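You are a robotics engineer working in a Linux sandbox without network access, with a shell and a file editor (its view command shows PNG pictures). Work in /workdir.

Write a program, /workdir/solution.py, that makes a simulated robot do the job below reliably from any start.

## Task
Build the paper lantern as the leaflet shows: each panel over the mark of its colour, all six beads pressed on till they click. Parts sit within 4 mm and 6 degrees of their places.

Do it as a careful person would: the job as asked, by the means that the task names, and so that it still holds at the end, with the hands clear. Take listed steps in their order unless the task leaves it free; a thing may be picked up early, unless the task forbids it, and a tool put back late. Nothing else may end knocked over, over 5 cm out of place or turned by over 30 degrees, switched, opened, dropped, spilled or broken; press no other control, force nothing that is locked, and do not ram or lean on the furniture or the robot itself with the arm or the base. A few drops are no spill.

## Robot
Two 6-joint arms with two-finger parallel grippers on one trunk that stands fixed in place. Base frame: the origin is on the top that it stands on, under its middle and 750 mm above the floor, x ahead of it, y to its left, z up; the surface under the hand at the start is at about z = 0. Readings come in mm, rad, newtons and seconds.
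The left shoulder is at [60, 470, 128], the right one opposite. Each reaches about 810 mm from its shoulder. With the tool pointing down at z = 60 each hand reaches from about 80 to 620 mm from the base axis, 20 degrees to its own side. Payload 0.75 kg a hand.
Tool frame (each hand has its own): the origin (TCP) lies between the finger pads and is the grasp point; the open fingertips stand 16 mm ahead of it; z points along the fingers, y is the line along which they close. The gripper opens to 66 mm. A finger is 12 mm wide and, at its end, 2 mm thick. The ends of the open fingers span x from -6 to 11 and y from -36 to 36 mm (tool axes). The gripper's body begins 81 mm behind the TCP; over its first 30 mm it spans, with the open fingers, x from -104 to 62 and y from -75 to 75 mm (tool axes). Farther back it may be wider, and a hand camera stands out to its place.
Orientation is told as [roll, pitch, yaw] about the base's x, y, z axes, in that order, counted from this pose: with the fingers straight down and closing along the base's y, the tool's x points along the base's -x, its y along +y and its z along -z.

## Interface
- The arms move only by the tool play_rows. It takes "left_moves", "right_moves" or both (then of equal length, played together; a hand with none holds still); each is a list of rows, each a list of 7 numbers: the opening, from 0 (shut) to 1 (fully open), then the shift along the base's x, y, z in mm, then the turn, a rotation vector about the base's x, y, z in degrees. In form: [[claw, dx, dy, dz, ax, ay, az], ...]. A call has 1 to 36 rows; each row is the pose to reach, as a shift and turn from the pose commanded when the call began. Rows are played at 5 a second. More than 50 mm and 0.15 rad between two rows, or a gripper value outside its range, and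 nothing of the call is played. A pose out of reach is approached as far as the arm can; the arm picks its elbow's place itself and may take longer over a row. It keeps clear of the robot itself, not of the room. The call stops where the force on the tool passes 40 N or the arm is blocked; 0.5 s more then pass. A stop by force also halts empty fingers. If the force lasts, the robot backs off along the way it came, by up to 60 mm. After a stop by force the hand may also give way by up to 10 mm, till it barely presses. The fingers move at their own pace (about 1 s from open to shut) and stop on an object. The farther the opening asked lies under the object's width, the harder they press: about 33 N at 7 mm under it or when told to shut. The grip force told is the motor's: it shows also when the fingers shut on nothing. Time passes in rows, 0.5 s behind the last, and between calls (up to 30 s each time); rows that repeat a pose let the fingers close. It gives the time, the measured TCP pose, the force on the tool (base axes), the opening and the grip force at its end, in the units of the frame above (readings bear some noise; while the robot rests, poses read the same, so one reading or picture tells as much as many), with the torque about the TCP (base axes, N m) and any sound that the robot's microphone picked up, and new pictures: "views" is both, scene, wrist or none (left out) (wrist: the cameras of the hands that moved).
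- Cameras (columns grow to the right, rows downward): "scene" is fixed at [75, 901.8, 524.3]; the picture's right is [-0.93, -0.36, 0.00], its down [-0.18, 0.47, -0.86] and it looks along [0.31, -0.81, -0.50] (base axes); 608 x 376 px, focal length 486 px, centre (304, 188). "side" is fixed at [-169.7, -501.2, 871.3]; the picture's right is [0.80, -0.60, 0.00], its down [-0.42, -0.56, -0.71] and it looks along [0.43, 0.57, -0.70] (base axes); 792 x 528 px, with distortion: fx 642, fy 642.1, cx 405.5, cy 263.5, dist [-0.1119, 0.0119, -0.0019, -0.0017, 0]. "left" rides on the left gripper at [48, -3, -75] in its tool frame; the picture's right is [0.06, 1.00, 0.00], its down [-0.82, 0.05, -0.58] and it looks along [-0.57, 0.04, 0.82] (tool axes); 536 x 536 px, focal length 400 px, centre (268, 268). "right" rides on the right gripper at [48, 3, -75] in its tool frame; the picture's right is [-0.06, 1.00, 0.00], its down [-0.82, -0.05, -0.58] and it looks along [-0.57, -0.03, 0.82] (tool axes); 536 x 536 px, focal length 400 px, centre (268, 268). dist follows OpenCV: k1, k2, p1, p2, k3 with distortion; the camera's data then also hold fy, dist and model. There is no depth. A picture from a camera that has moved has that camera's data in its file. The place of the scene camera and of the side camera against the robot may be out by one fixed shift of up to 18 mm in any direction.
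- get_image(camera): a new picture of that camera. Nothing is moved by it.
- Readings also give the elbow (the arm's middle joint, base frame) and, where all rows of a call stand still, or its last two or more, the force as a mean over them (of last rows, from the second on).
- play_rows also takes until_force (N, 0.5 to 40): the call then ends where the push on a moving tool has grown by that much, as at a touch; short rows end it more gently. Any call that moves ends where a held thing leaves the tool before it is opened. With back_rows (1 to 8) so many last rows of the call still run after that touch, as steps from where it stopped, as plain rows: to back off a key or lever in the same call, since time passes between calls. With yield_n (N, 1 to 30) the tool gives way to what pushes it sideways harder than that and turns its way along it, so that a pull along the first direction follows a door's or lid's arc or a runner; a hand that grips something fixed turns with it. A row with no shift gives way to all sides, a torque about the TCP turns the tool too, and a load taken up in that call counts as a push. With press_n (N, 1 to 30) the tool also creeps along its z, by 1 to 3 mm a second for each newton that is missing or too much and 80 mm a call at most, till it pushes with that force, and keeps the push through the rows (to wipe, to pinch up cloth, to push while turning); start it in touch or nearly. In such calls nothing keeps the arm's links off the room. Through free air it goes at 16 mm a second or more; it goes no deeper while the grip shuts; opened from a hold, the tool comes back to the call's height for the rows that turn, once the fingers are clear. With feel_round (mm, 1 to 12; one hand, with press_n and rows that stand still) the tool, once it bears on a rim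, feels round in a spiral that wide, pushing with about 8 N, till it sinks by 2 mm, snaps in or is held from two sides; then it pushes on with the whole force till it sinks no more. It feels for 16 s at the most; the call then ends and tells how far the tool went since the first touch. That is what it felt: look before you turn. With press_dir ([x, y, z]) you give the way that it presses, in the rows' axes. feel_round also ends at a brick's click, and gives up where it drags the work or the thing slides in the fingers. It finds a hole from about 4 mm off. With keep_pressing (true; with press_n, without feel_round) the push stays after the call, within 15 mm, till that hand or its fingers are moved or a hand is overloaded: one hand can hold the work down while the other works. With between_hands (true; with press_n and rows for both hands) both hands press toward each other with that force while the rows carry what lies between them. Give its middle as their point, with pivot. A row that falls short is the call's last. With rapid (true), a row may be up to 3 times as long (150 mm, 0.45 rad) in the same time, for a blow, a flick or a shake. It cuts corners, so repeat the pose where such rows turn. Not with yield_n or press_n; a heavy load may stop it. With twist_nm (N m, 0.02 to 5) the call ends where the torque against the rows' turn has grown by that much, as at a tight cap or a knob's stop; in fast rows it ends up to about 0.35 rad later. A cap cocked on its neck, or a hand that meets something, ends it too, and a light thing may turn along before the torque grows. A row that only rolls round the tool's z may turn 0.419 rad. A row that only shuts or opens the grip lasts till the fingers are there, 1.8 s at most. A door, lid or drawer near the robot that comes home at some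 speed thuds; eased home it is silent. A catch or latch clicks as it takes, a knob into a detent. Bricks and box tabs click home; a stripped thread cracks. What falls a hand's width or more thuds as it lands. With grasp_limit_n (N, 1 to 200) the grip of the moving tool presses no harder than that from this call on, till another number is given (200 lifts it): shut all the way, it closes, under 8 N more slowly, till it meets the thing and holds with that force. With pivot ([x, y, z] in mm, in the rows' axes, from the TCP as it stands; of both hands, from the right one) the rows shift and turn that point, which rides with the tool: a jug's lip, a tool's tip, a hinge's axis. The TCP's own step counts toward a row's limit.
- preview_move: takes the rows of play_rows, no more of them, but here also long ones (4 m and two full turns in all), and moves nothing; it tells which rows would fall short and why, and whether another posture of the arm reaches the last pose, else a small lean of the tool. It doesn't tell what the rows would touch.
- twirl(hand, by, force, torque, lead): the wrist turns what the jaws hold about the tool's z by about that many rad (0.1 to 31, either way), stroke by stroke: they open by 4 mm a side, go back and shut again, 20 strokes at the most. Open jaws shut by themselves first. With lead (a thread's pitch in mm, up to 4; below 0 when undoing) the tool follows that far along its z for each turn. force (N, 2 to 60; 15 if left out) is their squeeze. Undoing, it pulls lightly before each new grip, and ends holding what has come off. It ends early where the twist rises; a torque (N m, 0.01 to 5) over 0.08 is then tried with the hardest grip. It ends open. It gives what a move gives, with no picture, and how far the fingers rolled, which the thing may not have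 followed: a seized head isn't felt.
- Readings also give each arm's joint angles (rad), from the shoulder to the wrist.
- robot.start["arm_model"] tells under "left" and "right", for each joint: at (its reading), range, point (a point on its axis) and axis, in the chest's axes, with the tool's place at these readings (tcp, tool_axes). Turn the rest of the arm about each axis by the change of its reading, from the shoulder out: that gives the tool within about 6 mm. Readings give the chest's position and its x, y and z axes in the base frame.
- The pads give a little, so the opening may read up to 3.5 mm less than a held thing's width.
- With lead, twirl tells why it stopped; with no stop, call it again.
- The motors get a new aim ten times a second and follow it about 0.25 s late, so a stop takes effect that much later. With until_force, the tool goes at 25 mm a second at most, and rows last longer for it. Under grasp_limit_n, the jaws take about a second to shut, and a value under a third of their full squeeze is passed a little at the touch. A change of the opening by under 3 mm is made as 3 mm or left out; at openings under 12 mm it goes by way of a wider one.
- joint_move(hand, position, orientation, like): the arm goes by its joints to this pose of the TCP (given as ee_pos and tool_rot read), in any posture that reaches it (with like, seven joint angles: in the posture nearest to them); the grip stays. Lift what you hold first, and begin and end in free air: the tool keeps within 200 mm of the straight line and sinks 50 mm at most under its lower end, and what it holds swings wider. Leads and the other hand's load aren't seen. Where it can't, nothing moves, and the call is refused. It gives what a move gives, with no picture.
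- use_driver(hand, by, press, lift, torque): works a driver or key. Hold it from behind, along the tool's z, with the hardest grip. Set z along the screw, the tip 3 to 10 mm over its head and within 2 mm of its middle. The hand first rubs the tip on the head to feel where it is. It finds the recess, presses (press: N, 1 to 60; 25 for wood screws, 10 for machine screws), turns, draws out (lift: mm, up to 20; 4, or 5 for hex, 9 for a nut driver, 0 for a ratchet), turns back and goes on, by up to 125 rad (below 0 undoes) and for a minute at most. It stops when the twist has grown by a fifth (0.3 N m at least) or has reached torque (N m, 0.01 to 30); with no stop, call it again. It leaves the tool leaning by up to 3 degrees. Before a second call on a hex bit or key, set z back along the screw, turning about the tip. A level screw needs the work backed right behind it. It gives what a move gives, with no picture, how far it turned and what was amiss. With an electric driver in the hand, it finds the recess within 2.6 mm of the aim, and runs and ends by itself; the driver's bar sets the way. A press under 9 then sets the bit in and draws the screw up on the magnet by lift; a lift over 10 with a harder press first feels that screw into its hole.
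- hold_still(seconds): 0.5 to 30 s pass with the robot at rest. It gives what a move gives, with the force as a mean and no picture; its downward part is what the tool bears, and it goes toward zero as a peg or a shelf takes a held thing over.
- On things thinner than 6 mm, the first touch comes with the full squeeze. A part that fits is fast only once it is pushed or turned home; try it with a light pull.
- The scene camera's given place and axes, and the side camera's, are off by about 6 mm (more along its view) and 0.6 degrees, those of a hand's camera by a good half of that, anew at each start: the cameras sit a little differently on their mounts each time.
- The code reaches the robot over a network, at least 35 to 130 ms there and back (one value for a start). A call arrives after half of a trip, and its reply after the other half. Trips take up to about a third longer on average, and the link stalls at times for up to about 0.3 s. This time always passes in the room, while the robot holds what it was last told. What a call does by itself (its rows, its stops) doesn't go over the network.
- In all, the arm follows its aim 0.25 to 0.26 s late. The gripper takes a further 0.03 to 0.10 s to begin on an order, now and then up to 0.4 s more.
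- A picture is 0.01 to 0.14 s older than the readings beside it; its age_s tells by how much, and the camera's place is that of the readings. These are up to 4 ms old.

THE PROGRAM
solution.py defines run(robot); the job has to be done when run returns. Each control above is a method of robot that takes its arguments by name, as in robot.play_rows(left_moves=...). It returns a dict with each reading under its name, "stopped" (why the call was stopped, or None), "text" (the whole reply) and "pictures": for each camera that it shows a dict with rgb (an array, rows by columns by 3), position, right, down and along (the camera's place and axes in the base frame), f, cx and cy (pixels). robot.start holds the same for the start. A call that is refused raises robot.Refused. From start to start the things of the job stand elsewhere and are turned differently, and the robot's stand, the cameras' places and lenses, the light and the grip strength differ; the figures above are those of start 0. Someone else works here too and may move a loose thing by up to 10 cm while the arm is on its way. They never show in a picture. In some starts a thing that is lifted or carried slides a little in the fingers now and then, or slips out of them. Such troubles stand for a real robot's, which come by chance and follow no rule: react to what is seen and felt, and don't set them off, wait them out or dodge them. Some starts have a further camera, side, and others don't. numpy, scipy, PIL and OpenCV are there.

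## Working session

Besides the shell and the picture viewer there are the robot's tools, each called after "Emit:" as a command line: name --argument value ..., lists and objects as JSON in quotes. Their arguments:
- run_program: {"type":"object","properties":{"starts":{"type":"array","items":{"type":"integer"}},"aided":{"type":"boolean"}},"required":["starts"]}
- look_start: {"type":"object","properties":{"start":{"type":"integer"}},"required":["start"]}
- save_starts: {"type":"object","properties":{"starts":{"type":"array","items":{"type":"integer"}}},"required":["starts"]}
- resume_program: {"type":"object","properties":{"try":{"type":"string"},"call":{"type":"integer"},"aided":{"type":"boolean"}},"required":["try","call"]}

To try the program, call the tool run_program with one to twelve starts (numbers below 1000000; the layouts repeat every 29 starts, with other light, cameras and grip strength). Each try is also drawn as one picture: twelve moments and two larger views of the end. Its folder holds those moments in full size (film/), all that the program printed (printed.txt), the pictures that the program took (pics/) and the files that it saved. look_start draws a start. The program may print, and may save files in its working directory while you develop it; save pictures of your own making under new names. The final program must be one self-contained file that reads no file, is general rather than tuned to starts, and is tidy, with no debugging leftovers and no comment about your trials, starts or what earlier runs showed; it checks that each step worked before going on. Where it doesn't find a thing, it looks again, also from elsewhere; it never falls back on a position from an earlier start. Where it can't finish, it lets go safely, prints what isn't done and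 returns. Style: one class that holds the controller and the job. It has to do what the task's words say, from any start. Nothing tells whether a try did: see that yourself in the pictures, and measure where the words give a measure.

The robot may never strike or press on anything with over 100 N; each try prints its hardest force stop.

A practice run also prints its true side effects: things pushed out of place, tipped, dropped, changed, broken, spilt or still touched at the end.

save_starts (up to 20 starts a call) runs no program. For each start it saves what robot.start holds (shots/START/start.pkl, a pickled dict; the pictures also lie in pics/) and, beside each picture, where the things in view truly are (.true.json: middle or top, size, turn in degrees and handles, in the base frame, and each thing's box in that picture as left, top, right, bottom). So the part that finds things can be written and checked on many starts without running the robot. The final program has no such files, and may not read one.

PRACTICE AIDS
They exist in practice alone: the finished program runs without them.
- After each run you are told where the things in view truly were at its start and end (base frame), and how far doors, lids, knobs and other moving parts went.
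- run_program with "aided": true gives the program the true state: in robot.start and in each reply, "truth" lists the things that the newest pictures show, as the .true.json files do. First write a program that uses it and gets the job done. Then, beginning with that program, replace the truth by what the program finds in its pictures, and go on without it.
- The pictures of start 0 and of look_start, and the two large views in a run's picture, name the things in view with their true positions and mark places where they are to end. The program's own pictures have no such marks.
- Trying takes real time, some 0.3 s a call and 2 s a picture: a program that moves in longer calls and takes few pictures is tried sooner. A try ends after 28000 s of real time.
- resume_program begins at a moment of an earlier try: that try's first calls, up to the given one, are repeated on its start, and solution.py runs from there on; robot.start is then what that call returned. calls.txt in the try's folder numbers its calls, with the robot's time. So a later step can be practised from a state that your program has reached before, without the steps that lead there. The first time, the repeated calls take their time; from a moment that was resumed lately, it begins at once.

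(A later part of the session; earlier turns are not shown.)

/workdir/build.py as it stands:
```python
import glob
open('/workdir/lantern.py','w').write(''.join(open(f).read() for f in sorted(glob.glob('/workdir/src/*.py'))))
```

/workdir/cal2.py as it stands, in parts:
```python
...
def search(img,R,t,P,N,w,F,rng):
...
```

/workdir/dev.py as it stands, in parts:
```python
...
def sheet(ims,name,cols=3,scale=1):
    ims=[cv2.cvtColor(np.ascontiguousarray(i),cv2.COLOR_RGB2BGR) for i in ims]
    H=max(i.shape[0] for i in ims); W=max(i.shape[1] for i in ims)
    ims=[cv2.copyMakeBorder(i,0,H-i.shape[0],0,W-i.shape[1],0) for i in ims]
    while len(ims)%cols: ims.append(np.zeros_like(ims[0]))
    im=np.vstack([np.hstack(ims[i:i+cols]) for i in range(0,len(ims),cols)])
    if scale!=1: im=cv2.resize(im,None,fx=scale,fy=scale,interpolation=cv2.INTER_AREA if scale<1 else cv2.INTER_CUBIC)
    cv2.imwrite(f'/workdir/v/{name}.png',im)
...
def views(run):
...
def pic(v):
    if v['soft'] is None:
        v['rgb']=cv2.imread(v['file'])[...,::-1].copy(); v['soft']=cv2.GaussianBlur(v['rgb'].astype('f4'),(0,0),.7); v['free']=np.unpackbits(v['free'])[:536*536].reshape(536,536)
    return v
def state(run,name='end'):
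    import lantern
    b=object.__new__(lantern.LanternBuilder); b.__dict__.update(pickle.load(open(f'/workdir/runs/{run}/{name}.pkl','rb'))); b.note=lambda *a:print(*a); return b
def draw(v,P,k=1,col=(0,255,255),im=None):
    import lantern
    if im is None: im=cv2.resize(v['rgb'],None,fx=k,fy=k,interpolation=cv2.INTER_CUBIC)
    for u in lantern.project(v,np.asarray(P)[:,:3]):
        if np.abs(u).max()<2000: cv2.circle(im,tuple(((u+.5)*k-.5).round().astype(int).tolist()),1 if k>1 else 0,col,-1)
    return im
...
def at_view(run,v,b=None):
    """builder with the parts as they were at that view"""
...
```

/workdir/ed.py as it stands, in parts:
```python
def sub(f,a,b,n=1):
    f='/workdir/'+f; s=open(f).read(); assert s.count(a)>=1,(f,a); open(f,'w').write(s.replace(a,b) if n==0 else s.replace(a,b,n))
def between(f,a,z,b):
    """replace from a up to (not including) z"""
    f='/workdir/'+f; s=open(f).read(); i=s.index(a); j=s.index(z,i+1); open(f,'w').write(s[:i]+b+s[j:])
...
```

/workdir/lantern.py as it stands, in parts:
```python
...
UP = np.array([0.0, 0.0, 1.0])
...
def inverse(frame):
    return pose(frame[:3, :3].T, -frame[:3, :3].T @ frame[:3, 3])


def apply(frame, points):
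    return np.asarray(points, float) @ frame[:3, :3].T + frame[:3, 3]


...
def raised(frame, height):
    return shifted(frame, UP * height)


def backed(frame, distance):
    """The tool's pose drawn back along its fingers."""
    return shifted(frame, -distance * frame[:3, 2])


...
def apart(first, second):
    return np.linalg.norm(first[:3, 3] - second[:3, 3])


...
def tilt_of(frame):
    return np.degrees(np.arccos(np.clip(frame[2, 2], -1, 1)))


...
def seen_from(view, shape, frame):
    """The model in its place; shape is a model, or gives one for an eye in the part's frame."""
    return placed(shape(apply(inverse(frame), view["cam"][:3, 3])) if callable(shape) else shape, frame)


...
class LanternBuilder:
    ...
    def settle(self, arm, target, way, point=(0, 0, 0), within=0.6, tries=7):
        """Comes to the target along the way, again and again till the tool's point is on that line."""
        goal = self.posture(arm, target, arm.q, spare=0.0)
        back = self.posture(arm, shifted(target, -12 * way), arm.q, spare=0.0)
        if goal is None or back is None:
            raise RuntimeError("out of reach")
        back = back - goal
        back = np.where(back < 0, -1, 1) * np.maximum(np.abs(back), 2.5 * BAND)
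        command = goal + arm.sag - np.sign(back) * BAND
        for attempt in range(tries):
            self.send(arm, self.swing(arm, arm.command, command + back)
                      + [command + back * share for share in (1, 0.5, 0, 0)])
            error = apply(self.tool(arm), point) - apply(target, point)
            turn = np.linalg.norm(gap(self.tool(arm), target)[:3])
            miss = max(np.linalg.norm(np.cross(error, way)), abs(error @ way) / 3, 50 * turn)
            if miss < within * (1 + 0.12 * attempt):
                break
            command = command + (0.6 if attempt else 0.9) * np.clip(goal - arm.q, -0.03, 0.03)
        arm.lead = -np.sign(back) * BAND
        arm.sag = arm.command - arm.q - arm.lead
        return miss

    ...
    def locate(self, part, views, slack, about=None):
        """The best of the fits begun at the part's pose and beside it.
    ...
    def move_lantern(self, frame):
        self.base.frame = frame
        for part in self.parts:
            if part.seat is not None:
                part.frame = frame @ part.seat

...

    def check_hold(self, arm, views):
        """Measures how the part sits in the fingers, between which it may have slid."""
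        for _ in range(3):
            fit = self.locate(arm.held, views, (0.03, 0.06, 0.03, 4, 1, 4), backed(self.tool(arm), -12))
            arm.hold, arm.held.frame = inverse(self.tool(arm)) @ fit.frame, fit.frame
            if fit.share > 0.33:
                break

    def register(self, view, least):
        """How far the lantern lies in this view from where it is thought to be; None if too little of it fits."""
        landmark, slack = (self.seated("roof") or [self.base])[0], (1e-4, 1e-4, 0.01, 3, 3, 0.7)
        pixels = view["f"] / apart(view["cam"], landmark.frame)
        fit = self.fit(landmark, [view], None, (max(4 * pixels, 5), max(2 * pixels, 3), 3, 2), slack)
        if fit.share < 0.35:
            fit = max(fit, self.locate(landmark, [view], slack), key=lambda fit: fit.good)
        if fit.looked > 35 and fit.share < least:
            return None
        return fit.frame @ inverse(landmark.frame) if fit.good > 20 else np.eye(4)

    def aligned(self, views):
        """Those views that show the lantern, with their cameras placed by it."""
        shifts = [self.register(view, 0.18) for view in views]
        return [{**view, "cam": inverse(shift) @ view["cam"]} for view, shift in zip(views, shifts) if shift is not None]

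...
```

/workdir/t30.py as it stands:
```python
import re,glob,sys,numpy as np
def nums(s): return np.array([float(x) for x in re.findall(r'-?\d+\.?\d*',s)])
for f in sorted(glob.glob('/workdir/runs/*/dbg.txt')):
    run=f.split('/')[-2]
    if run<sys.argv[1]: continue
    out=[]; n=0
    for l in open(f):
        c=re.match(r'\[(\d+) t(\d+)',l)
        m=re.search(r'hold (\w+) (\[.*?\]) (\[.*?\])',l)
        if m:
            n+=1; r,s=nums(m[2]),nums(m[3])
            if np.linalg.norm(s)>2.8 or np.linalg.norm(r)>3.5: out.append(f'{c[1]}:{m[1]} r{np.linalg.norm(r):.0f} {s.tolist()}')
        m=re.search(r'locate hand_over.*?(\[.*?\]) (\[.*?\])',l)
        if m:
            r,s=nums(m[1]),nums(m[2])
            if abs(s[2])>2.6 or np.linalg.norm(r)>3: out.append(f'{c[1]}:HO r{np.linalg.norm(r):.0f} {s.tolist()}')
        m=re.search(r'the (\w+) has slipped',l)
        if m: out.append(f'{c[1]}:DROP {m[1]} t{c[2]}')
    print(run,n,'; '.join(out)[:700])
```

View /workdir/v/a.png

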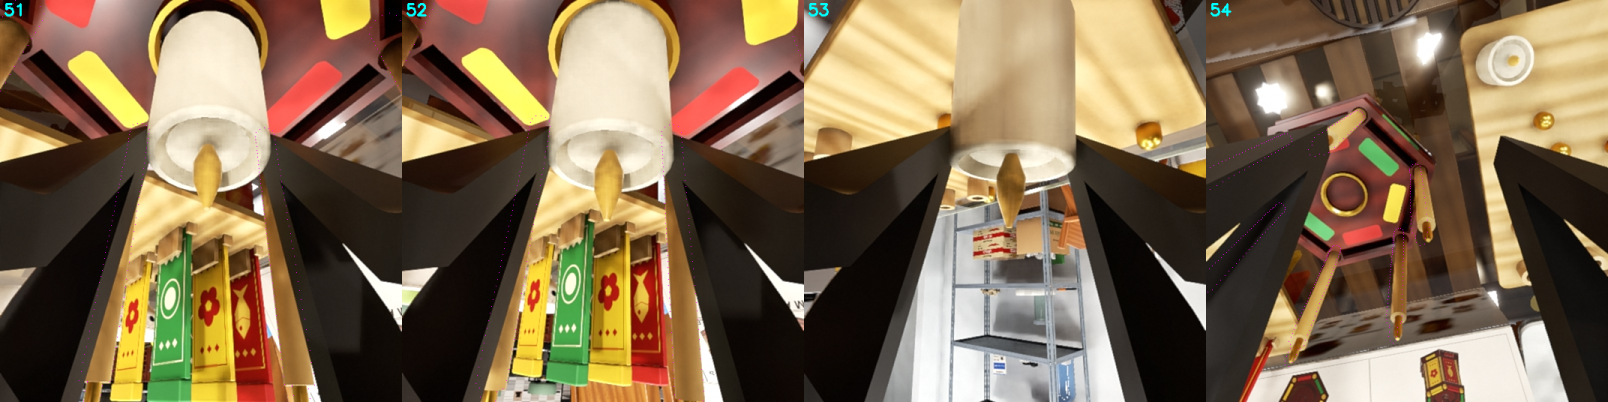

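```bash
cd /workdir && cat dev.py | head -70; cat > t57.py <<'E'
from dev import *
from lantern import *
np.set_printoptions(suppress=True,precision=1,linewidth=150)
V=views('065_start140'); ims=[]
for i in (50,51,52,53):
    v=pic(V[i]); im=v['rgb'].copy()
    print(i,v['tool'][:3,3],v['tool'][:3,2],[(t['centre'],t.get('tilt')) for t in v['truth'] if 'candle' in t['name']],[(k,apply(F,24*UP),F[:3,2]) for k,F in v['held']])
    for k,F in v['held']+[p for p in v['parts'] if p[0]=='candle']:
        im=draw(v,seen_from(v,candle_model,F),col=(255,0,255),im=im)
    ims.append(im)
sheet(ims,'a',4,.75)
E
python3 t57.py
```

```text
import cv2, numpy as np, pickle
from scipy.spatial.transform import Rotation as Rot
R0=np.diag([-1.,1,-1])
def RR(rpy): return Rot.from_euler('xyz',rpy).as_matrix()@R0
def load(run): return pickle.load(open(f'/workdir/runs/{run}/log.pkl','rb'))
def shots(L):
    out=[]; last=None
    for n,h,o in L:
        if n in('move','start'): last=o
        else: out.append((n,h,o['pictures'][h],last))
    return out
def sheet(ims,name,cols=3,scale=1):
    ims=[cv2.cvtColor(np.ascontiguousarray(i),cv2.COLOR_RGB2BGR) for i in ims]
    H=max(i.shape[0] for i in ims); W=max(i.shape[1] for i in ims)
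    ims=[cv2.copyMakeBorder(i,0,H-i.shape[0],0,W-i.shape[1],0) for i in ims]
    while len(ims)%cols: ims.append(np.zeros_like(ims[0]))
    im=np.vstack([np.hstack(ims[i:i+cols]) for i in range(0,len(ims),cols)])
    if scale!=1: im=cv2.resize(im,None,fx=scale,fy=scale,interpolation=cv2.INTER_AREA if scale<1 else cv2.INTER_CUBIC)
    cv2.imwrite(f'/workdir/v/{name}.png',im)
import sys; sys.path.insert(0,'/workdir')
np.set_printoptions(suppress=True,linewidth=170,precision=2)
def views(run):
    V=pickle.load(open(f'/workdir/runs/{run}/views.pkl','rb'))
    if V and V[0]['soft'] is None:
        import glob
        P=sorted((f for f in glob.glob(f'/workdir/runs/{run}/pics/*.png') if '/000_' not in f),key=lambda f:int(f.split('/')[-1].split('_')[0]))
        if len(P)==len(V)+1: P=P[1:]
        return [View(v,file=f) for v,f in zip(V,P)]
    for v in V: v['rgb']=v['soft']; v['soft']=v['soft'].astype('f4')
    return V
def View(v,file): v['file']=file; return v
def pic(v):
    if v['soft'] is None:
        v['rgb']=cv2.imread(v['file'])[...,::-1].copy(); v['soft']=cv2.GaussianBlur(v['rgb'].astype('f4'),(0,0),.7); v['free']=np.unpackbits(v['free'])[:536*536].reshape(536,536)
    return v
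def state(run,name='end'):
    import lantern
    b=object.__new__(lantern.LanternBuilder); b.__dict__.update(pickle.load(open(f'/workdir/runs/{run}/{name}.pkl','rb'))); b.note=lambda *a:print(*a); return b
def draw(v,P,k=1,col=(0,255,255),im=None):
    import lantern
    if im is None: im=cv2.resize(v['rgb'],None,fx=k,fy=k,interpolation=cv2.INTER_CUBIC)
    for u in lantern.project(v,np.asarray(P)[:,:3]):
        if np.abs(u).max()<2000: cv2.circle(im,tuple(((u+.5)*k-.5).round().astype(int).tolist()),1 if k>1 else 0,col,-1)
    return im
def rectify(v,origin,ex,ey,xr,yr,k=8,grid=5):
    import lantern
    xs=np.arange(xr[0],xr[1],1/k); ys=np.arange(yr[1],yr[0],-1/k)
    P=np.array(origin)+xs[None,:,None]*np.array(ex)+ys[:,None,None]*np.array(ey)
    u=lantern.project(v,P).astype('f4'); im=cv2.remap(v['rgb'],u[...,0],u[...,1],cv2.INTER_CUBIC)
    if grid:
        for x in range(int(np.ceil(xr[0]/grid))*grid,int(xr[1]),grid):
            for y in range(int(np.ceil(yr[0]/grid))*grid,int(yr[1]),grid):
                cv2.circle(im,(int((x-xr[0])*k),int((yr[1]-y)*k)),1 if (x%(2*grid) or y%(2*grid)) else 2,(0,0,255),-1)
        for y in range(int(np.ceil(yr[0]/grid/2))*grid*2,int(yr[1]),grid*2): cv2.putText(im,str(y),(0,int((yr[1]-y)*k)),0,.4,(0,255,255))
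        for x in range(int(np.ceil(xr[0]/grid/2))*grid*2,int(xr[1]),grid*2): cv2.putText(im,str(x),(int((x-xr[0])*k),10),0,.4,(0,255,255))
    return im
def tri(*obs):
    import lantern
    rs=[(v['cam'][:3,3],lantern.sight(v,u)) for v,u in obs]
    return np.linalg.solve(sum(np.eye(3)-np.outer(r,r) for p,r in rs),sum((np.eye(3)-np.outer(r,r))@p for p,r in rs))
def at_view(run,v,b=None):
    """builder with the parts as they were at that view"""
    import lantern
    b=b or state(run); b.parts=[b.new_part(k,F) for k,F in v['parts']]; b.base=[p for p in b.parts if p.kind=='base'][0]
    for p in b.parts:
        if p.kind=='roof': b.roof=p
        if p.kind not in('base','foot','pole') and np.linalg.norm(p.frame[:2,3]-b.base.frame[:2,3])<90 and not any(np.allclose(F,p.frame,atol=2) for k,F in v['held']): p.seat=lantern.inverse(b.base.frame)@p.frame
        if p.kind=='panel':
            c=lantern.apply(p.frame,76*lantern.UP); T=[t for t in v['truth'] or [] if 'panel' in t['name']]
            p.colour=min(T,key=lambda t:np.linalg.norm(c-t['centre']))['name'].split()[0] if T else 'red'
50 [194.6 347.8 111.6] [ 0.4 -0.1 -0.9] [([221.0, 335.0, 42.0], 0)] []
51 [286.8 174.3 105.7] [ 0.2 -0.3 -0.9] [([292.0, 170.0, 80.0], 1)] [('candle', array([287. , 174.2,  84.3]), array([-0., -0.,  1.]))]
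52 [287.3 175.2  94.1] [ 0.2 -0.4 -0.9] [([293.0, 170.0, 71.0], 2)] [('candle', array([289.6, 171.3,  77.4]), array([ 0., -0.,  1.]))]
53 [195.4 352.7  94.1] [ 0.4  0.5 -0.8] [([202.0, 353.0, 72.0], 5)] [('candle', array([198.6, 357.6,  83.9]), array([-0. , -0.1,  1. ]))]
```

View /workdir/v/a.png

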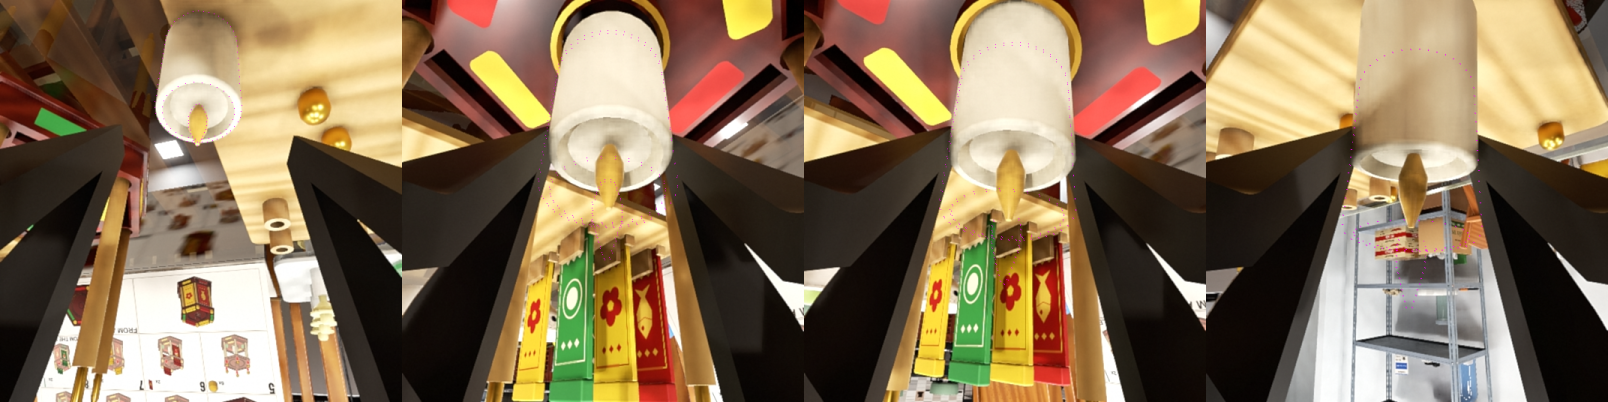

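```bash
cd /workdir && cat > t58.py <<'E'
import glob,re,collections,numpy as np,sys
S=collections.defaultdict(list)
for f in sorted(glob.glob('runs/0[4-9]*/dbg.txt')):
    last=None
    for l in open(f):
        m=re.search(r'locate (\w+) (\w+) (\d) share ([\d.]+) good (\d+)',l)
        if m:
            S[m[1],m[2],m[3]].append((float(m[4]),f[5:-8],l[:12]))
for k,v in sorted(S.items()):
    a=np.array([x[0] for x in v]); print(k,len(a),np.percentile(a,[0,2,5,25,50,95]).round(2), [x for x in sorted(v)[:4] if k[0]=='check_hold' and x[0]<.4])
E
python3 t58.py; python3 t30.py 06 | cut -c1-400; sed -n 1,60p src/d_find.py
```

```text
('check_hold', 'bead', '1') 167 [0.4  0.47 0.56 0.66 0.74 0.88] []
('check_hold', 'candle', '1') 40 [0.16 0.18 0.19 0.64 0.66 0.72] [(0.16, '065_start140', '[207 t325 v5'), (0.19, '065_start140', '[207 t325 v5'), (0.19, '065_start140', '[233 t364 v5'), (0.2, '065_start140', '[207 t325 v5')]
('check_hold', 'panel', '1') 2 [0.12 0.13 0.15 0.26 0.4  0.64] [(0.12, '042_start139', '[821 t1198 v')]
('check_hold', 'panel', '2') 43 [0.08 0.11 0.14 0.36 0.48 0.64] [(0.08, '042_start139', '[793 t1142 v'), (0.12, '042_start139', '[763 t1089 v'), (0.14, '042_start139', '[732 t1033 v'), (0.18, '041_start120', '[923 t1228 v')]
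('check_hold', 'panel', '3') 126 [0.24 0.25 0.28 0.33 0.47 0.64] [(0.24, '064_start149', '[909 t1200 v'), (0.24, '064_start149', '[909 t1200 v'), (0.24, '064_start149', '[909 t1200 v'), (0.26, '044_start123', '[820 t1383 v')]
('check_hold', 'post', '1') 154 [0.52 0.56 0.59 0.69 0.74 0.81] []
('check_hold', 'post', '2') 1 [0.6 0.6 0.6 0.6 0.6 0.6] []
('check_hold', 'roof', '3') 23 [0.43 0.44 0.45 0.52 0.57 0.63] []
('hand_over', 'panel', '1') 134 [0.43 0.47 0.5  0.58 0.65 0.74] []
('register', 'base', '1') 14 [0.   0.   0.   0.   0.   0.23] []
('register', 'roof', '1') 10 [0.   0.   0.   0.12 0.24 0.38] []
('take', 'bead', '1') 173 [0.   0.03 0.43 0.54 0.61 0.74] []
('take', 'candle', '1') 32 [0.05 0.43 0.7  0.76 0.8  0.83] []
('take', 'panel', '1') 143 [0.31 0.39 0.43 0.52 0.57 0.7 ] []
('take', 'post', '1') 165 [0.22 0.41 0.48 0.63 0.7  0.83] []
('take', 'roof', '1') 26 [0.59 0.6  0.61 0.66 0.69 0.73] []
('thumb', 'bead', '1') 10 [0.39 0.4  0.42 0.48 0.56 0.64] []
('verify', 'bead', '1') 141 [0.36 0.42 0.45 0.55 0.61 0.74] []
('verify', 'candle', '1') 25 [0.76 0.76 0.77 0.8  0.81 0.88] []
('verify', 'panel', '1') 130 [0.39 0.52 0.53 0.61 0.65 0.75] []
('verify', 'panel', '3') 1 [0.62 0.62 0.62 0.62 0.62 0.62] []
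('verify', 'post', '1') 155 [0.49 0.54 0.6  0.71 0.76 0.84] []
('verify', 'roof', '1') 23 [0.62 0.62 0.63 0.67 0.71 0.78] []
060_start134 4 
062_start137 0 
063_start137 0 
064_start128 22 261:bead r5 [0.9, -0.1, -0.1]; 483:bead r4 [-1.2, -0.1, 0.5]; 514:bead r0 [-4.4, -0.0, 0.7]; 645:panel r1 [-2.3, -0.8, 2.9]; 682:panel r1 [-2.4, 0.1, 1.5]; 720:panel r2 [-1.2, 1.5, 2.9]; 757:panel r3 [-2.4, 1.0, 3.8]
064_start137 26 290:bead r1 [-1.1, -0.4, -3.9]; 376:bead r5 [-1.0, -0.4, 1.9]; 416:bead r4 [-0.2, -0.3, 0.3]; 481:bead r6 [1.5, 0.1, -0.3]; 536:DROP bead t837; 565:bead r5 [1.0, -0.5, -2.0]; 603:bead r5 [0.2, -0.4, -0.5]; 749:panel r8 [-0.8, 0.1, 0.6]; 776:panel r7 [0.3, 0.1, -1.6]; 801:panel r9 [-0.1, -0.1, -1.2]; 834:panel r2 [-0.9, 0.9, 2.8]
064_start149 22 285:bead r4 [0.4, -0.7, 0.1]; 323:bead r4 [2.4, -0.6, -1.9]; 737:bead r4 [0.5, -0.6, 0.3]; 755:bead r4 [2.0, -0.8, -1.3]; 820:HO r3 [-2.7, 2.2, -2.7]; 893:HO r3 [-1.5, 5.2, -3.1]; 931:HO r2 [-2.7, 1.7, -3.0]
065_start138 20 395:bead r5 [0.6, -0.6, -0.1]; 575:HO r1 [-1.7, -1.2, 3.4]; 670:panel r2 [-1.4, 0.5, 2.7]
065_start140 24 207:candle r6 [-4.7, -0.0, -2.2]; 217:candle r6 [-2.2, 0.6, -5.0]; 233:candle r6 [4.0, -1.1, -4.5]; 382:bead r5 [-0.4, 0.3, 1.1]; 487:bead r5 [0.1, 0.5, 0.0]; 611:bead r3 [2.2, 0.3, -2.3]; 689:panel r3 [-0.0, 1.5, 4.3]; 724:panel r1 [-1.5, 0.6, 3.2]; 839:panel r3 [-1.3, 1.6, 3.7]
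065_start143 22 288:bead r5 [0.8, 0.7, -0.6]; 365:bead r1 [1.3, 0.7, -5.0]; 619:bead r4 [0.0, 0.7, 1.3]; 640:bead r5 [-0.4, 0.5, 1.2]; 738:panel r1 [-2.1, 1.2, 2.7]
065_start144 20 60:post r1 [-0.5, -0.8, 2.8]; 318:bead r4 [1.0, -0.8, 1.1]; 376:bead r5 [1.1, -0.6, 0.2]; 408:bead r5 [-0.1, -0.9, 2.0]; 476:bead r5 [-0.3, -0.9, 0.6]; 556:panel r1 [-1.7, -0.4, 2.5]; 592:panel r2 [-0.4, 1.5, 2.7]

    # ------------------------------------------------------------ finding the parts

    def park(self, arm):
        side = np.sign(self.shoulder(arm)[1])
        self.go(arm, tool_pose((300, 400 * side, 360 if arm.held else 300), 0.0))
        if not arm.held and arm.claw < 1:
            self.grip(arm, OPENING)

    def beside_base(self, x, y):
        """Where a search begins: at x, and y to the left of the base; elsewhere after failures."""
        return (x, self.base.frame[1, 3] + y, 0) + 70 * (self.failures > 1) * level(2.4 * self.failures)

    def start_up(self):
        """Raises the hands and learns where their cameras ride."""
        for arm in self.arms:
            self.send(arm, [arm.command] * 2)
            self.look(arm)
        self.park(self.right)
        self.park(self.left)

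    def survey_base(self):
        """Finds the base, and calibrates both arms on it."""
        for middle in ((260, 160, 20), (300, 60, 20), (300, 280, 20), (380, 160, 20)):
            if any(self.sight_base(view) for view in self.see(self.left, middle, (400, 0, 15))):
                break
        else:
            raise RuntimeError("base not found")
        self.floors["middle"] = 30.0
        looks = ((self.left, ((260, 0, 5), (250, 60, 25, 40), (250, 70, 20, -30), (300, 0, 45), (250, -60, 25, 30),
                              (260, -70, 15, -50), (210, 0, 10))),
                 (self.right, ((300, 0, 45), (330, -25, 45, 40), (330, 25, 45, -40))))
        for arm, arm_looks in looks:
            seen = sum(self.sight_base(view) for look in arm_looks
                       for view in self.see(arm, apply(self.base.frame, 20 * UP), look))
            self.park(arm)
            if seen <= len(arm_looks) / 2:
                raise RuntimeError(f"the {arm.name} camera does not see the base")
        self.calibrated = True

    def find_lantern(self):
        """Looks for the lantern again; a hand that holds something looks past its fingertips."""
        top = (self.seated("roof") or [self.base])[0]
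        for arm in self.arms:
            self.park(arm)
        for arm in self.arms:
            views = (view for turn, slant in ((0, 15), (40, 35), (-40, 35))
                     for view in self.see(arm, top.frame[:3, 3], (360, turn, slant, 0, 0.45 if arm.held else 0.12)))
            seen = any(self.sight_base(view) if top is self.base else self.sight_roof(view, top.frame[:3, 3])
                       for view in views)
            self.park(arm)
            if seen:
                break
        self.doubted = False

    def survey_posts(self):
        """Finds the posts that stand in their cups."""
        self.forget(self.loose("post"))
        wanted = 6 - len(self.seated("post"))
        middle = self.beside_base(430, 265) + BOARD_TOP * UP
```

```bash
cd /workdir && sed -n 60,400p src/d_find.py
```

```text
        middle = self.beside_base(430, 265) + BOARD_TOP * UP
        self.floors["left"] = 175.0
        views = self.see(self.left, middle + 72 * UP, (340, 0, 35), (330, 45, 35), (330, -45, 35))
        guesses = scan(views, functools.partial(outline, SHAPES["post"], spacing=8), pose(None, middle), (100, 160))
        for score, frame in guesses[:20]:
            fit = fit_pose(views, post_model, frame, (4, 2), (0.02, 0.02, 0.001, 9, 9, 3))
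            posts = self.loose("post")
            if len(posts) < wanted and score + fit.share > 1.0 and all(apart(frame, post.frame) > 35 for post in posts):
                self.add_part("post", fit.frame)
                self.forget([cup for cup in self.loose("cup") if apart(cup.frame, fit.frame) < 30])
                self.add_part("cup", pose(None, (*fit.frame[:2, 3], BOARD_TOP)))
        if len(self.loose("post")) < wanted and self.fell.any():
            self.search_fallen("post")
        if len(self.loose("post")) == wanted:
            self.floors["left"] = 85.0

    def survey_board(self):
        """Finds the board and the places near it that look like the candle and the beads."""
        self.forget(self.loose("candle") + self.loose("bead"))
        self.floors["left"] = 85.0
        middle = self.beside_base(320, 270)
        views = [view for x, y, turn in ((-70, -110, 30), (-50, 10, 0), (-70, 150, -30), (50, 100, 0), (50, -90, 0))
                 for view in self.see(self.left, middle + (x, y, 10), (330, turn, 12, 0, 0.2))]
        about = self.board.frame[:3, 3] if self.board else middle + (20, 0, 0)
        guesses = [scan(views, MODELS["board"][::3], yawed(turn, about), (60, 80), 3.0)[0]
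                   for turn in (-0.07, -0.035, 0, 0.035, 0.07)]
        fit = self.fit(self.board, views, max(guesses, key=lambda guess: guess[0])[1], (8, 4, 2),
                       (1e-4, 1e-4, 0.1, 20, 20, 0.1), MODELS["board"])
        if fit.share < 0.3:
            raise RuntimeError("board not found")
        self.board = self.board or self.add_part("board", fit.frame)
        self.board.frame = fit.frame
        for kind, wanted, radius, height in (("candle", 1, 19, 35), ("bead", 6, 9, 14)):
            found = spots(views, kind, middle + height * UP, (220, 260), radius, self.hidden)
            found.sort(key=lambda spot: self.doubt(spot[1]) - spot[0])
            for _, spot in found[:wanted - len(self.seated(kind))]:
                self.add_part(kind, pose(None, spot - KINDS[kind].middle * UP))
        self.floors["left"] = 30.0

    def doubt(self, spot):
        """How much a find here is to be doubted: on a cup or an earlier false find, at the lantern or the leaflet."""
        decoys = np.array(self.decoys + [cup.frame[:3, 3] for cup in self.loose("cup")])
        at_lantern = np.linalg.norm(spot[:2] - self.base.frame[:2, 3]) < 130
        return 0.3 * ((cdist([spot[:2]], decoys[:, :2]) < 18).sum() + at_lantern + (spot[0] > 520))

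    def identify(self, part):
        """Looks closely at a candle or a bead for how it stands or lies; False if none is there."""
        is_bead, kind = part.kind == "bead", KINDS[part.kind]
        spot, near = apply(part.frame, kind.middle * UP), 150 if is_bead else 200
        views = self.see(self.left, spot, (near, 0, 12), (near, -60, 42), (near, 60, 42))
        if not views:
            return False
        if np.ptp([view["cam"][:3, 3] for view in views], axis=0).max() < near / 2:
            views += self.see(self.left, spot, (near, 0, -30))
        spot = meeting(views, part.kind, spot, kind.width / 2)
        axes = tipped_axes((1.5, 10), (2.2, 8), (2.8, 3)) if is_bead else tipped_axes((0.26, 4), (1.57, 12))
        for give in (9, 0.3):
            starts = [pointing(axis, spot - kind.middle * axis) for axis in axes]
            starts += [pointing(axis, spot * (1, 1, 0) + (4 + kind.middle) * UP - kind.middle * axis)
                       for axis in axes if axis[2] > 0.9]
            fits = [self.fit(part, views, start, (12, 8, 5, 3, 2, 2), (0.3, 0.3, 0.3, 9, 9, give), about=pose(None, spot))
                    for start in starts]
            fit = max(fits, key=lambda fit: fit.share + is_bead * 0.2 * hole_evidence(views, fit.frame))
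            sunk, spot = -apply(fit.frame, part.shape[0])[:, 2].min(), apply(fit.frame, kind.middle * UP)
            if sunk < 1.5:
                break
            spot = on_level(views[0], project(views[0], spot), spot[2] + sunk)
        if is_bead and tilt_of(fit.frame) < 14:
            fit = self.fit(part, views, pose(None, fit.frame[:3, 3]), (4, 2, 2), (1e-4, 1e-4, 1e-4, 9, 9, 9))
        if not self.is_shown(part, views, fit):
            self.decoys.append(part.frame[:3, 3])
            return False
        part.frame = pointing(fit.frame[:3, 2], fit.frame[:3, 3])
        return True

    def survey_roof(self):
        """Finds the roof with the right hand's camera."""
        arm, seen = self.right, 0
        known = self.roof and self.failures < 2
        middle = self.roof.frame[:3, 3] if known else self.beside_base(225, -310) + BOARD_TOP * UP
        for look in ((380, 0, 12), (270, 0, 5), (270, 60, 20, 40), (270, -50, 25, -30), (270, -60, 15, 40),
                     (280, 10, 40)):
            if any(self.sight_roof(view, middle) for view in self.see(arm, middle + ROOF_THICK * UP, look)):
                middle, seen = self.roof.frame[:3, 3], seen + 1
        if seen < 3:
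            raise RuntimeError("roof not found")

    def survey_panels(self):
        """Finds the panels that stand in their racks; if some are missing, it looks from further places."""
        self.forget(self.loose("panel"))
        self.floors["right"] = 175.0
        self.park(self.right)
        for shift in ((0, 0, 0), (-40, 60, 0), (-40, -60, 0)):
            middle = self.beside_base(428, -290) + shift + BOARD_TOP * UP
            views = self.see(self.right, middle + 140 * UP, (250, 0, 25), (250, -45, 30), (250, 40, 30), (200, 0, 10))
            for frame, colour in find_panels(views, middle, (100, 140)):
                known = self.loose("panel") + self.seated("panel")
                if sum(panel.colour == colour for panel in known) < 2 and all(apart(frame, panel.frame) > 35
                                                                              for panel in known):
                    panel = self.add_part("panel", frame, colour)
                    panel.frame = self.fit(panel, views, None, (4, 2), (0.03, 0.03, 0.1, 4, 4, 1)).frame
                    self.forget([rack for rack in self.loose("rack") if apart(rack.frame, frame) < 30])
                    self.add_part("rack", frame)
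            if len(self.loose("panel") + self.seated("panel")) == 6:
                break
        self.park(self.right)
        self.floors["right"] = 30.0
        for colour in dict.fromkeys(self.colours):
            known = sum(panel.colour == colour for panel in self.loose("panel") + self.seated("panel"))
            if known < 2 and self.search_fallen("panel", colour) and known < 1:
                self.search_fallen("panel", colour)

    def search_fallen(self, kind, colour=None):
        """Searches the table for a post or a panel that does not stand, first where something last fell."""
        part = self.new_part(kind, np.eye(4), colour)
        places = sorted(map(np.array, itertools.product((170, 400), (-200, 0, 250, 500), [30])),
                        key=lambda place: np.linalg.norm(place - self.fell))
        for place in places:
            arm = self.left if place[1] > 0 else self.right
            views = [with_evidence(view, part, self.parts) for view in self.see(arm, place, (420, 0, 15), (420, 40, 30))]
            frame, share = fallen_pose(views, part, place, (170, 170, 25), self.random)
            found = share > 0.25 and self.identify_fallen(arm, part, frame[:3, 3])
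            self.park(arm)
            if found:
                self.parts.append(part)
                return True
        return False

    def identify_fallen(self, arm, part, spot):
        """Looks closely for how a post or a panel lies at the spot; False if none is there."""
        views = [with_evidence(view, part, self.parts)
                 for view in self.see(arm, spot, (320, 0, 10), (320, -50, 35), (320, 50, 35))]
        frame, share = fallen_pose(views, part, spot, (50, 50, 30), self.random)
        steps = [(turn, 0) for turn in (0, -0.15, 0.15)] + [(0, shift) for shift in (-8, 8)]
        starts = [frame @ pose(rotation((flip + turn, 0, 0))) @ pose(None, (shift - KINDS[part.kind].middle) * UP)
                  for turn, shift in steps for flip in (0, np.pi)]
        fit = max((self.fit(part, views, start, (12, 8, 5, 3, 2), (0.2, 0.2, 0.2, 9, 9, 9)) for start in starts),
                  key=lambda fit: fit.share * min(fit.good / 150, 1) + 0.15 * ends_shown(views, part, fit.frame))
        part.frame = raised(fit.frame, max(0, -apply(fit.frame, np.vstack(part.shape))[:, 2].min()))
        if part.kind == "post":
            part.frame = pointing(part.frame[:3, 2], part.frame[:3, 3])
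        return share > 0.25 and fit.share > 0.38 and fit.good > 70
```

```bash
cd /workdir && cat > t59.py <<'E'
from dev import *
from lantern import *
import time
np.set_printoptions(suppress=True,precision=1,linewidth=150)
run='065_start140'
V=views(run); ims=[]
v0=V[50]
b=state(run,'t224')
tool=V[51]['tool']
# the planned hold
for i in (51,52,53):
    v=pic(V[i]); b=at_view(run,v,b)
    part=[p for p in b.parts if p.kind=='candle'][0]
    first=part.frame
    print(i,[(t['centre'],t.get('tilt')) for t in v['truth'] if 'candle' in t['name']])
    for sunk in (0,4,8,12,16,20,24):
        part.frame=raised(first,-sunk); t=time.time()
        f=b.locate(part,[v],(0.03, 0.06, 0.03, 4, 1, 4),backed(v['tool'],-12))
        print('  ',sunk,'%.2f %.0f'%(f.share,f.good),apply(f.frame,34*UP),'%.1f'%tilt_of(f.frame),'%.1fs'%(time.time()-t))
E
python3 t59.py; sed -n 1,125p src/b_vision.py | sed -n 75,125p; grep -n "def find_edges" -A45 src/b_vision.py
```

```text
51 [([292.0, 170.0, 80.0], 1)]
   0 0.16 18 [287.6 173.4  97.5] 1.6 0.2s
   4 0.25 27 [286.1 176.2  85.1] 1.9 0.2s
   8 0.70 77 [287.9 173.9  80.5] 0.8 0.2s
   12 0.73 80 [287.9 173.9  80.5] 0.7 0.2s
   16 0.73 80 [287.9 173.9  80.5] 0.7 0.2s
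   20 0.73 80 [287.9 173.9  80.5] 0.8 0.2s
   24 0.65 71 [287.9 173.8  80.5] 0.8 0.2s
52 [([293.0, 170.0, 71.0], 2)]
   0 0.24 25 [289.6 172.2  91.9] 4.1 0.2s
   4 0.24 25 [289.5 172.4  84.5] 4.9 0.2s
   8 0.25 25 [288.5 173.4  83.1] 0.8 0.2s
   12 0.62 62 [288.6 173.6  71. ] 1.5 0.2s
   16 0.62 62 [288.6 173.6  71. ] 1.4 0.2s
   20 0.65 65 [288.6 173.6  71. ] 1.5 0.2s
   24 0.66 63 [288.6 173.5  71. ] 1.4 0.2s
53 [([202.0, 353.0, 72.0], 5)]
   0 0.19 19 [195.7 353.2  95. ] 9.8 0.2s
   4 0.26 22 [197.6 355.3  89.8] 4.0 0.2s
   8 0.26 27 [196.5 354.3  89. ] 4.8 0.2s
   12 0.26 26 [196.4 355.6  79.6] 3.0 0.2s
   16 0.30 29 [196.  355.2  75.4] 3.2 0.2s
   20 0.64 61 [196.9 356.5  72.5] 5.3 0.2s
   24 0.62 60 [196.9 356.5  72.5] 5.3 0.2s
def post_model(eye):
    """The outlines of the post and its pin, densest at their ends."""
    body, pin = outline(SHAPES["post"], eye, 0.7), outline(SHAPES["post"][1:], eye, 0.7)
    model = np.vstack([body[body[:, 2] < 143.6], pin[(pin[:, 2] > 144) | (eye[2] > 150)]])
    at_end = np.abs(model[:, 2:3] - (0, POST_SHOULDER, 162)).min(1) < 2.5
    return np.vstack([model[at_end | (np.arange(len(model)) % 5 == 0)], circle_edge(164 * UP, 1.3, 10, "any")])


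def bead_model(eye):
    return outline(SHAPES["bead"], eye, 1.0, "gold")


def candle_model(eye):
    flame = outline(SHAPES["candle"][1:], eye, 1.5, "gold")
    return np.vstack([outline(SHAPES["candle"][:1], eye, 2.5), flame[(flame[:, 2] > 50) | (eye[2] > 90)],
                      circle_edge(49.6 * UP, 15.8, 30, "dark")])


def panel_model(colour, eye):
    """The outline, the top of the tab and the frame that is printed on the faces."""
    ink = "green" if colour == "red" else "red"
    face = (np.sign(eye[0]) * 2.5, 0, 69.5)
    frame = [box_edge(face, (0, np.sign(eye[0]) * (26 + side), 0), (0, 0, 55 + side), 3, ink, 6) for side in (1, -1)]
    frame[1][:, 3:6] *= -1
    return np.vstack([outline(SHAPES["panel"], eye, 4), box_edge(151.8 * UP, (5.8, 0, 0), (0, 27.8, 0), 2, "any", 3),
                      *frame])


def side_angle(side):
    return np.pi / 6 + side * np.pi / 3


def base_marks(colours):
    return np.vstack([placed(box_edge((53, 0, BASE_TOP), (8.15, 0, 0), (0, 22.2, 0), 5, colour),
                             yawed(side_angle(side))) for side, colour in enumerate(colours)])


@functools.lru_cache
def base_model(colours):
    parts = [base_marks(colours), circle_edge((0, 0, 39.6), 24.2, 36, "yellow")]
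    for side, colour in enumerate(colours):
        wall = [box_edge((85.2, 0, 19.8), (0, 25.3, 0), (0, 0, 7.45), 3, colour),
                box_edge((72.3, 0, BASE_TOP), (5.55, 0, 0), (0, 31.25, 0), 4, "dark", 7),
                hexagon_edge(BASE_TOP)]
        parts.append(placed(np.vstack(wall), yawed(side_angle(side))))
        parts.append(circle_edge(POST_CIRCLE * level(side * np.pi / 3) + BASE_TOP * UP, 7.9, 16, "dark"))
    return np.vstack(parts)


def frame_model(colours, posts, eye):
    """The base with the posts that stand in it at these poses."""
180:def find_edges(view, model, reach):
181-    """Looks across each visible model point for its edge, up to reach pixels away.
182-
183-    Gives the points that were looked for, the edges' normals in the picture, how far along these
184-    the edges lie, and which were found."""
185-    facing = (unit(view["cam"][:3, 3] - model[:, :3]) * model[:, 6:9]).sum(1) > 0.22
186-    model = model[facing & in_sight(view, project(view, model[:, :3]))]
187-    if not len(model):
188-        return np.zeros((0, 3)), np.zeros((0, 2)), np.zeros(0), np.zeros(0, bool)
189-    points, tint = model[:, :3], model[:, 9:]
190-    pixels = project(view, points)
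191-    along = unit(project(view, points + 0.1 * np.cross(model[:, 6:9], model[:, 3:6])) - pixels)
192-    normal = along[:, ::-1] * (1, -1)
193-    normal *= np.sign(((project(view, points + 0.1 * model[:, 3:6]) - pixels) * normal).sum(1))[:, None]
194-    steps = np.arange(-reach - 1.5, reach + 1.6, 0.5)
195-    across = pixels[:, None] + steps[:, None] * normal[:, None]
196-    profile = sum(sample(view["soft"], across + k * along[:, None]) for k in (-1, 0, 1)) / 3
197-    change = profile[:, :-2] - profile[:, 2:]
198-    slope = np.where(tint.any(1)[:, None], (change * tint[:, None]).sum(2),
199-                     0.6 * np.linalg.norm(change, axis=2))
200-    steps = steps[1:-1]
201-    best = (slope * np.exp(-0.5 * (steps / reach) ** 2))[:, 1:-1].argmax(1) + 1
202-    before, peak, after = (slope[np.arange(len(best)), best + k] for k in (-1, 0, 1))
203-    offset = steps[best] + 0.5 * np.clip(0.5 * (before - after)
204-                                         / np.minimum(before - 2 * peak + after, -1e-6), -1, 1)
205-    return points, normal, offset, (peak > 4) & (peak >= before) & (peak >= after)
206-
207-
208-def fit_pose(views, shape, frame, reaches, slack, hidden=None, about=None):
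209-    """Fits a part's pose to the edges in the views, each of which may be a little off the others.
210-
211-    slack says how far each of turn and shift may be from the pose given (about another frame, if given);
212-    hidden(view, points) marks covered points. Gives the pose, how many points were looked for, how many
213-    and what share of them fit, and the information."""
214-    first, drifts = frame, np.zeros((len(views), 2))
215-    play = [0.5 * view["f"] / np.linalg.norm(view["cam"][:3, 3] - frame[:3, 3]) for view in views]
216-    prior = np.diag(1 / np.square(np.r_[slack, np.repeat(play, 2) * (1 if len(views) > 1 else 1e-3)]))
217-    if about is not None:
218-        change = np.kron(np.eye(2), about[:3, :3].T) @ lever(about[:3, 3], frame[:3, 3])
219-        prior[:6, :6] = change.T @ prior[:6, :6] @ change
220-    for reach in reaches:
221-        rows, offsets, looked = [], [], 0
222-        for k, view in enumerate(views):
223-            model = seen_from(view, shape, frame)
224-            if hidden:
225-                model = model[~hidden(view, model[:, :3])]
```

```bash
cd /workdir && cat > e53.py <<'E'
from ed import *
between(E,'    def check_hold(self','    def register(self','''    def check_hold(self, arm, views):
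        """Measures how the part sits in the fingers, between which it may have turned or slid down."""
        part, first, fits = arm.held, arm.held.frame, []
        for sunk, again in itertools.product((0, 7, 14, 21), (False, True)):
            part.frame = fits[-1].frame if again else raised(first, -sunk)
            fits.append(self.locate(part, views, (0.03, 0.06, 0.03, 4, 1, 4), backed(self.tool(arm), -12)))
            if fits[-1].share > 0.42:
                break
        part.frame = max(fits, key=lambda fit: fit.good * (1 - apart(fit.frame, first) / 100)).frame
        arm.hold = inverse(self.tool(arm)) @ part.frame

''')
sub(C,'''                      + [command + back * share for share in (1, 0.5, 0, 0)])
''','''                      + [command + back * share for share in (1, 0.5, 0, 0)])
            if self.reply["stopped"]:
                raise RuntimeError("the hand has met something")
''')
E
cat ed.py; python3 e53.py && python3 build.py && grep -n "def check_hold" -A14 lantern.py
cat > t60.py <<'E'
from dev import *
from lantern import *
import re,glob,time
np.set_printoptions(suppress=True,precision=1,linewidth=150)
for f in sorted(glob.glob('runs/06[45]*/dbg.txt')):
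    run=f[5:-8]; V=None; seen=set()
    for l in open(f):
        m=re.search(r'v(\d+)\].*locate check_hold panel (\d) share ([\d.]+)',l)
        if not m or m[1] in seen: continue
        seen.add(m[1])
        if float(m[3])>.42: continue
        V=V or views(run); n=int(m[1]); vs=[pic(V[i]) for i in (n-1,n-3,n-2)]
        b=at_view(run,vs[0]); b.roof.seat=inverse(b.base.frame)@b.roof.frame
        F=vs[0]['held'][0][1]; part=min((p for p in b.parts if p.kind=='panel'),key=lambda p:apart(p.frame,F))
        b.move_lantern(b.register(vs[0],.28)@b.base.frame); vs=vs[:1]+b.aligned(vs[1:])
        out=[]; t=time.time()
        for sunk,again in itertools.product((0,7,14,21),(0,1)):
            part.frame=fit.frame if again else raised(F,-sunk)
            fit=b.locate(part,vs,(0.03, 0.06, 0.03, 4, 1, 4),backed(vs[0]['tool'],-12)); out.append(fit)
        best=max(out,key=lambda fit: fit.good * (1 - apart(fit.frame, F) / 100))
        print(run,n,part.colour,' '.join('%.2f/%d'%(o.share,o.good) for o in out),[o is best for o in out].index(True),(best.frame-out[0].frame)[:3,3],(best.frame-F)[:3,3],'%.0fs'%(time.time()-t))
E
python3 t60.py
```

```text
def sub(f,a,b,n=1):
    f='/workdir/'+f; s=open(f).read(); assert s.count(a)>=1,(f,a); open(f,'w').write(s.replace(a,b) if n==0 else s.replace(a,b,n))
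def between(f,a,z,b):
    """replace from a up to (not including) z"""
    f='/workdir/'+f; s=open(f).read(); i=s.index(a); j=s.index(z,i+1); open(f,'w').write(s[:i]+b+s[j:])
A,B,C,D,E,F='src/a_head.py','src/b_vision.py','src/c_control.py','src/d_find.py','src/e_hand.py','src/f_job.py'
1568:    def check_hold(self, arm, views):
1569-        """Measures how the part sits in the fingers, between which it may have turned or slid down."""
1570-        part, first, fits = arm.held, arm.held.frame, []
1571-        for sunk, again in itertools.product((0, 7, 14, 21), (False, True)):
1572-            part.frame = fits[-1].frame if again else raised(first, -sunk)
1573-            fits.append(self.locate(part, views, (0.03, 0.06, 0.03, 4, 1, 4), backed(self.tool(arm), -12)))
1574-            if fits[-1].share > 0.42:
1575-                break
1576-        part.frame = max(fits, key=lambda fit: fit.good * (1 - apart(fit.frame, first) / 100)).frame
1577-        arm.hold = inverse(self.tool(arm)) @ part.frame
1578-
1579-    def register(self, view, least):
1580-        """How far the lantern lies in this view from where it is thought to be; None if too little of it fits."""
1581-        landmark, slack = (self.seated("roof") or [self.base])[0], (1e-4, 1e-4, 0.01, 3, 3, 0.7)
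1582-        pixels = view["f"] / apart(view["cam"], landmark.frame)
064_start128 140 yellow 0.35/187 0.34/181 0.33/176 0.34/185 0.25/128 0.25/129 0.23/111 0.25/130 0 [0. 0. 0.] [-1.5  1.4 -3. ] 7s
064_start128 146 yellow 0.38/191 0.38/192 0.36/179 0.36/182 0.29/140 0.31/149 0.27/131 0.31/147 1 [0.1 0.  0. ] [10.1 -4.5 -0.9] 6s
064_start137 184 yellow 0.38/190 0.42/207 0.40/197 0.41/204 0.31/152 0.31/152 0.32/153 0.32/154 1 [0.3 0.2 0. ] [ 4.8 -1.2 -1.7] 6s
064_start137 190 yellow 0.34/168 0.35/174 0.35/173 0.34/170 0.29/142 0.28/136 0.27/133 0.26/130 1 [-0.  -0.2 -0.1] [ 1.6 -2.4 -1. ] 4s
064_start149 147 yellow 0.24/112 0.25/120 0.23/112 0.25/118 0.20/95 0.23/108 0.22/104 0.22/104 1 [-0.  -0.2  0.1] [-2.5 -0.9 -0.8] 5s
064_start149 153 yellow 0.42/150 0.41/142 0.41/148 0.41/142 0.37/132 0.37/129 0.36/127 0.37/131 0 [0. 0. 0.] [ 0.4  1.8 -0.4] 6s
065_start140 152 yellow 0.42/224 0.42/223 0.42/223 0.42/223 0.31/160 0.31/162 0.29/152 0.31/163 0 [0. 0. 0.] [ 5.  -1.5 -1.4] 6s
065_start140 158 yellow 0.42/208 0.42/212 0.40/201 0.42/207 0.33/161 0.34/163 0.29/141 0.35/169 1 [-0.1  0.1  0.1] [ 3.1 -0.4 -0.4] 4s
065_start143 155 yellow 0.41/202 0.42/207 0.42/208 0.42/208 0.38/186 0.43/212 0.25/118 0.29/139 5 [ 0.1  0.1 -0.2] [-1.  -2.9 -1.7] 4s
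065_start143 161 yellow 0.40/198 0.40/197 0.40/195 0.41/200 0.30/145 0.30/146 0.30/142 0.31/150 3 [ 0.1 -0.   0.1] [ 0.1 -1.8 -0.3] 4s
065_start144 130 red 0.39/140 0.41/148 0.40/142 0.39/141 0.31/113 0.34/124 0.31/111 0.33/117 1 [ 0.3 -1.3  0.3] [ 0.7 -7.  -0.3] 5s
065_start144 136 yellow 0.31/162 0.30/160 0.32/167 0.31/162 0.23/119 0.24/128 0.22/114 0.23/121 2 [ 0.1 -0.   0. ] [ 5.   0.2 -1.1] 6s
065_start144 142 yellow 0.28/137 0.29/141 0.27/134 0.28/139 0.22/106 0.25/121 0.16/78 0.20/97 1 [-0.1  0.  -0. ] [ 3.6 -0.3 -0.5] 4s
065_start144 148 green 0.42/153 0.43/154 0.44/158 0.41/150 0.36/126 0.38/130 0.36/125 0.39/134 2 [-0.1  0.2 -0.1] [-1.6  1.5 -1.2] 5s
065_start144 154 green 0.39/187 0.37/180 0.38/184 0.37/179 0.36/169 0.35/165 0.33/156 0.35/165 0 [0. 0. 0.] [-0.9 -0.5 -2. ] 4s
```

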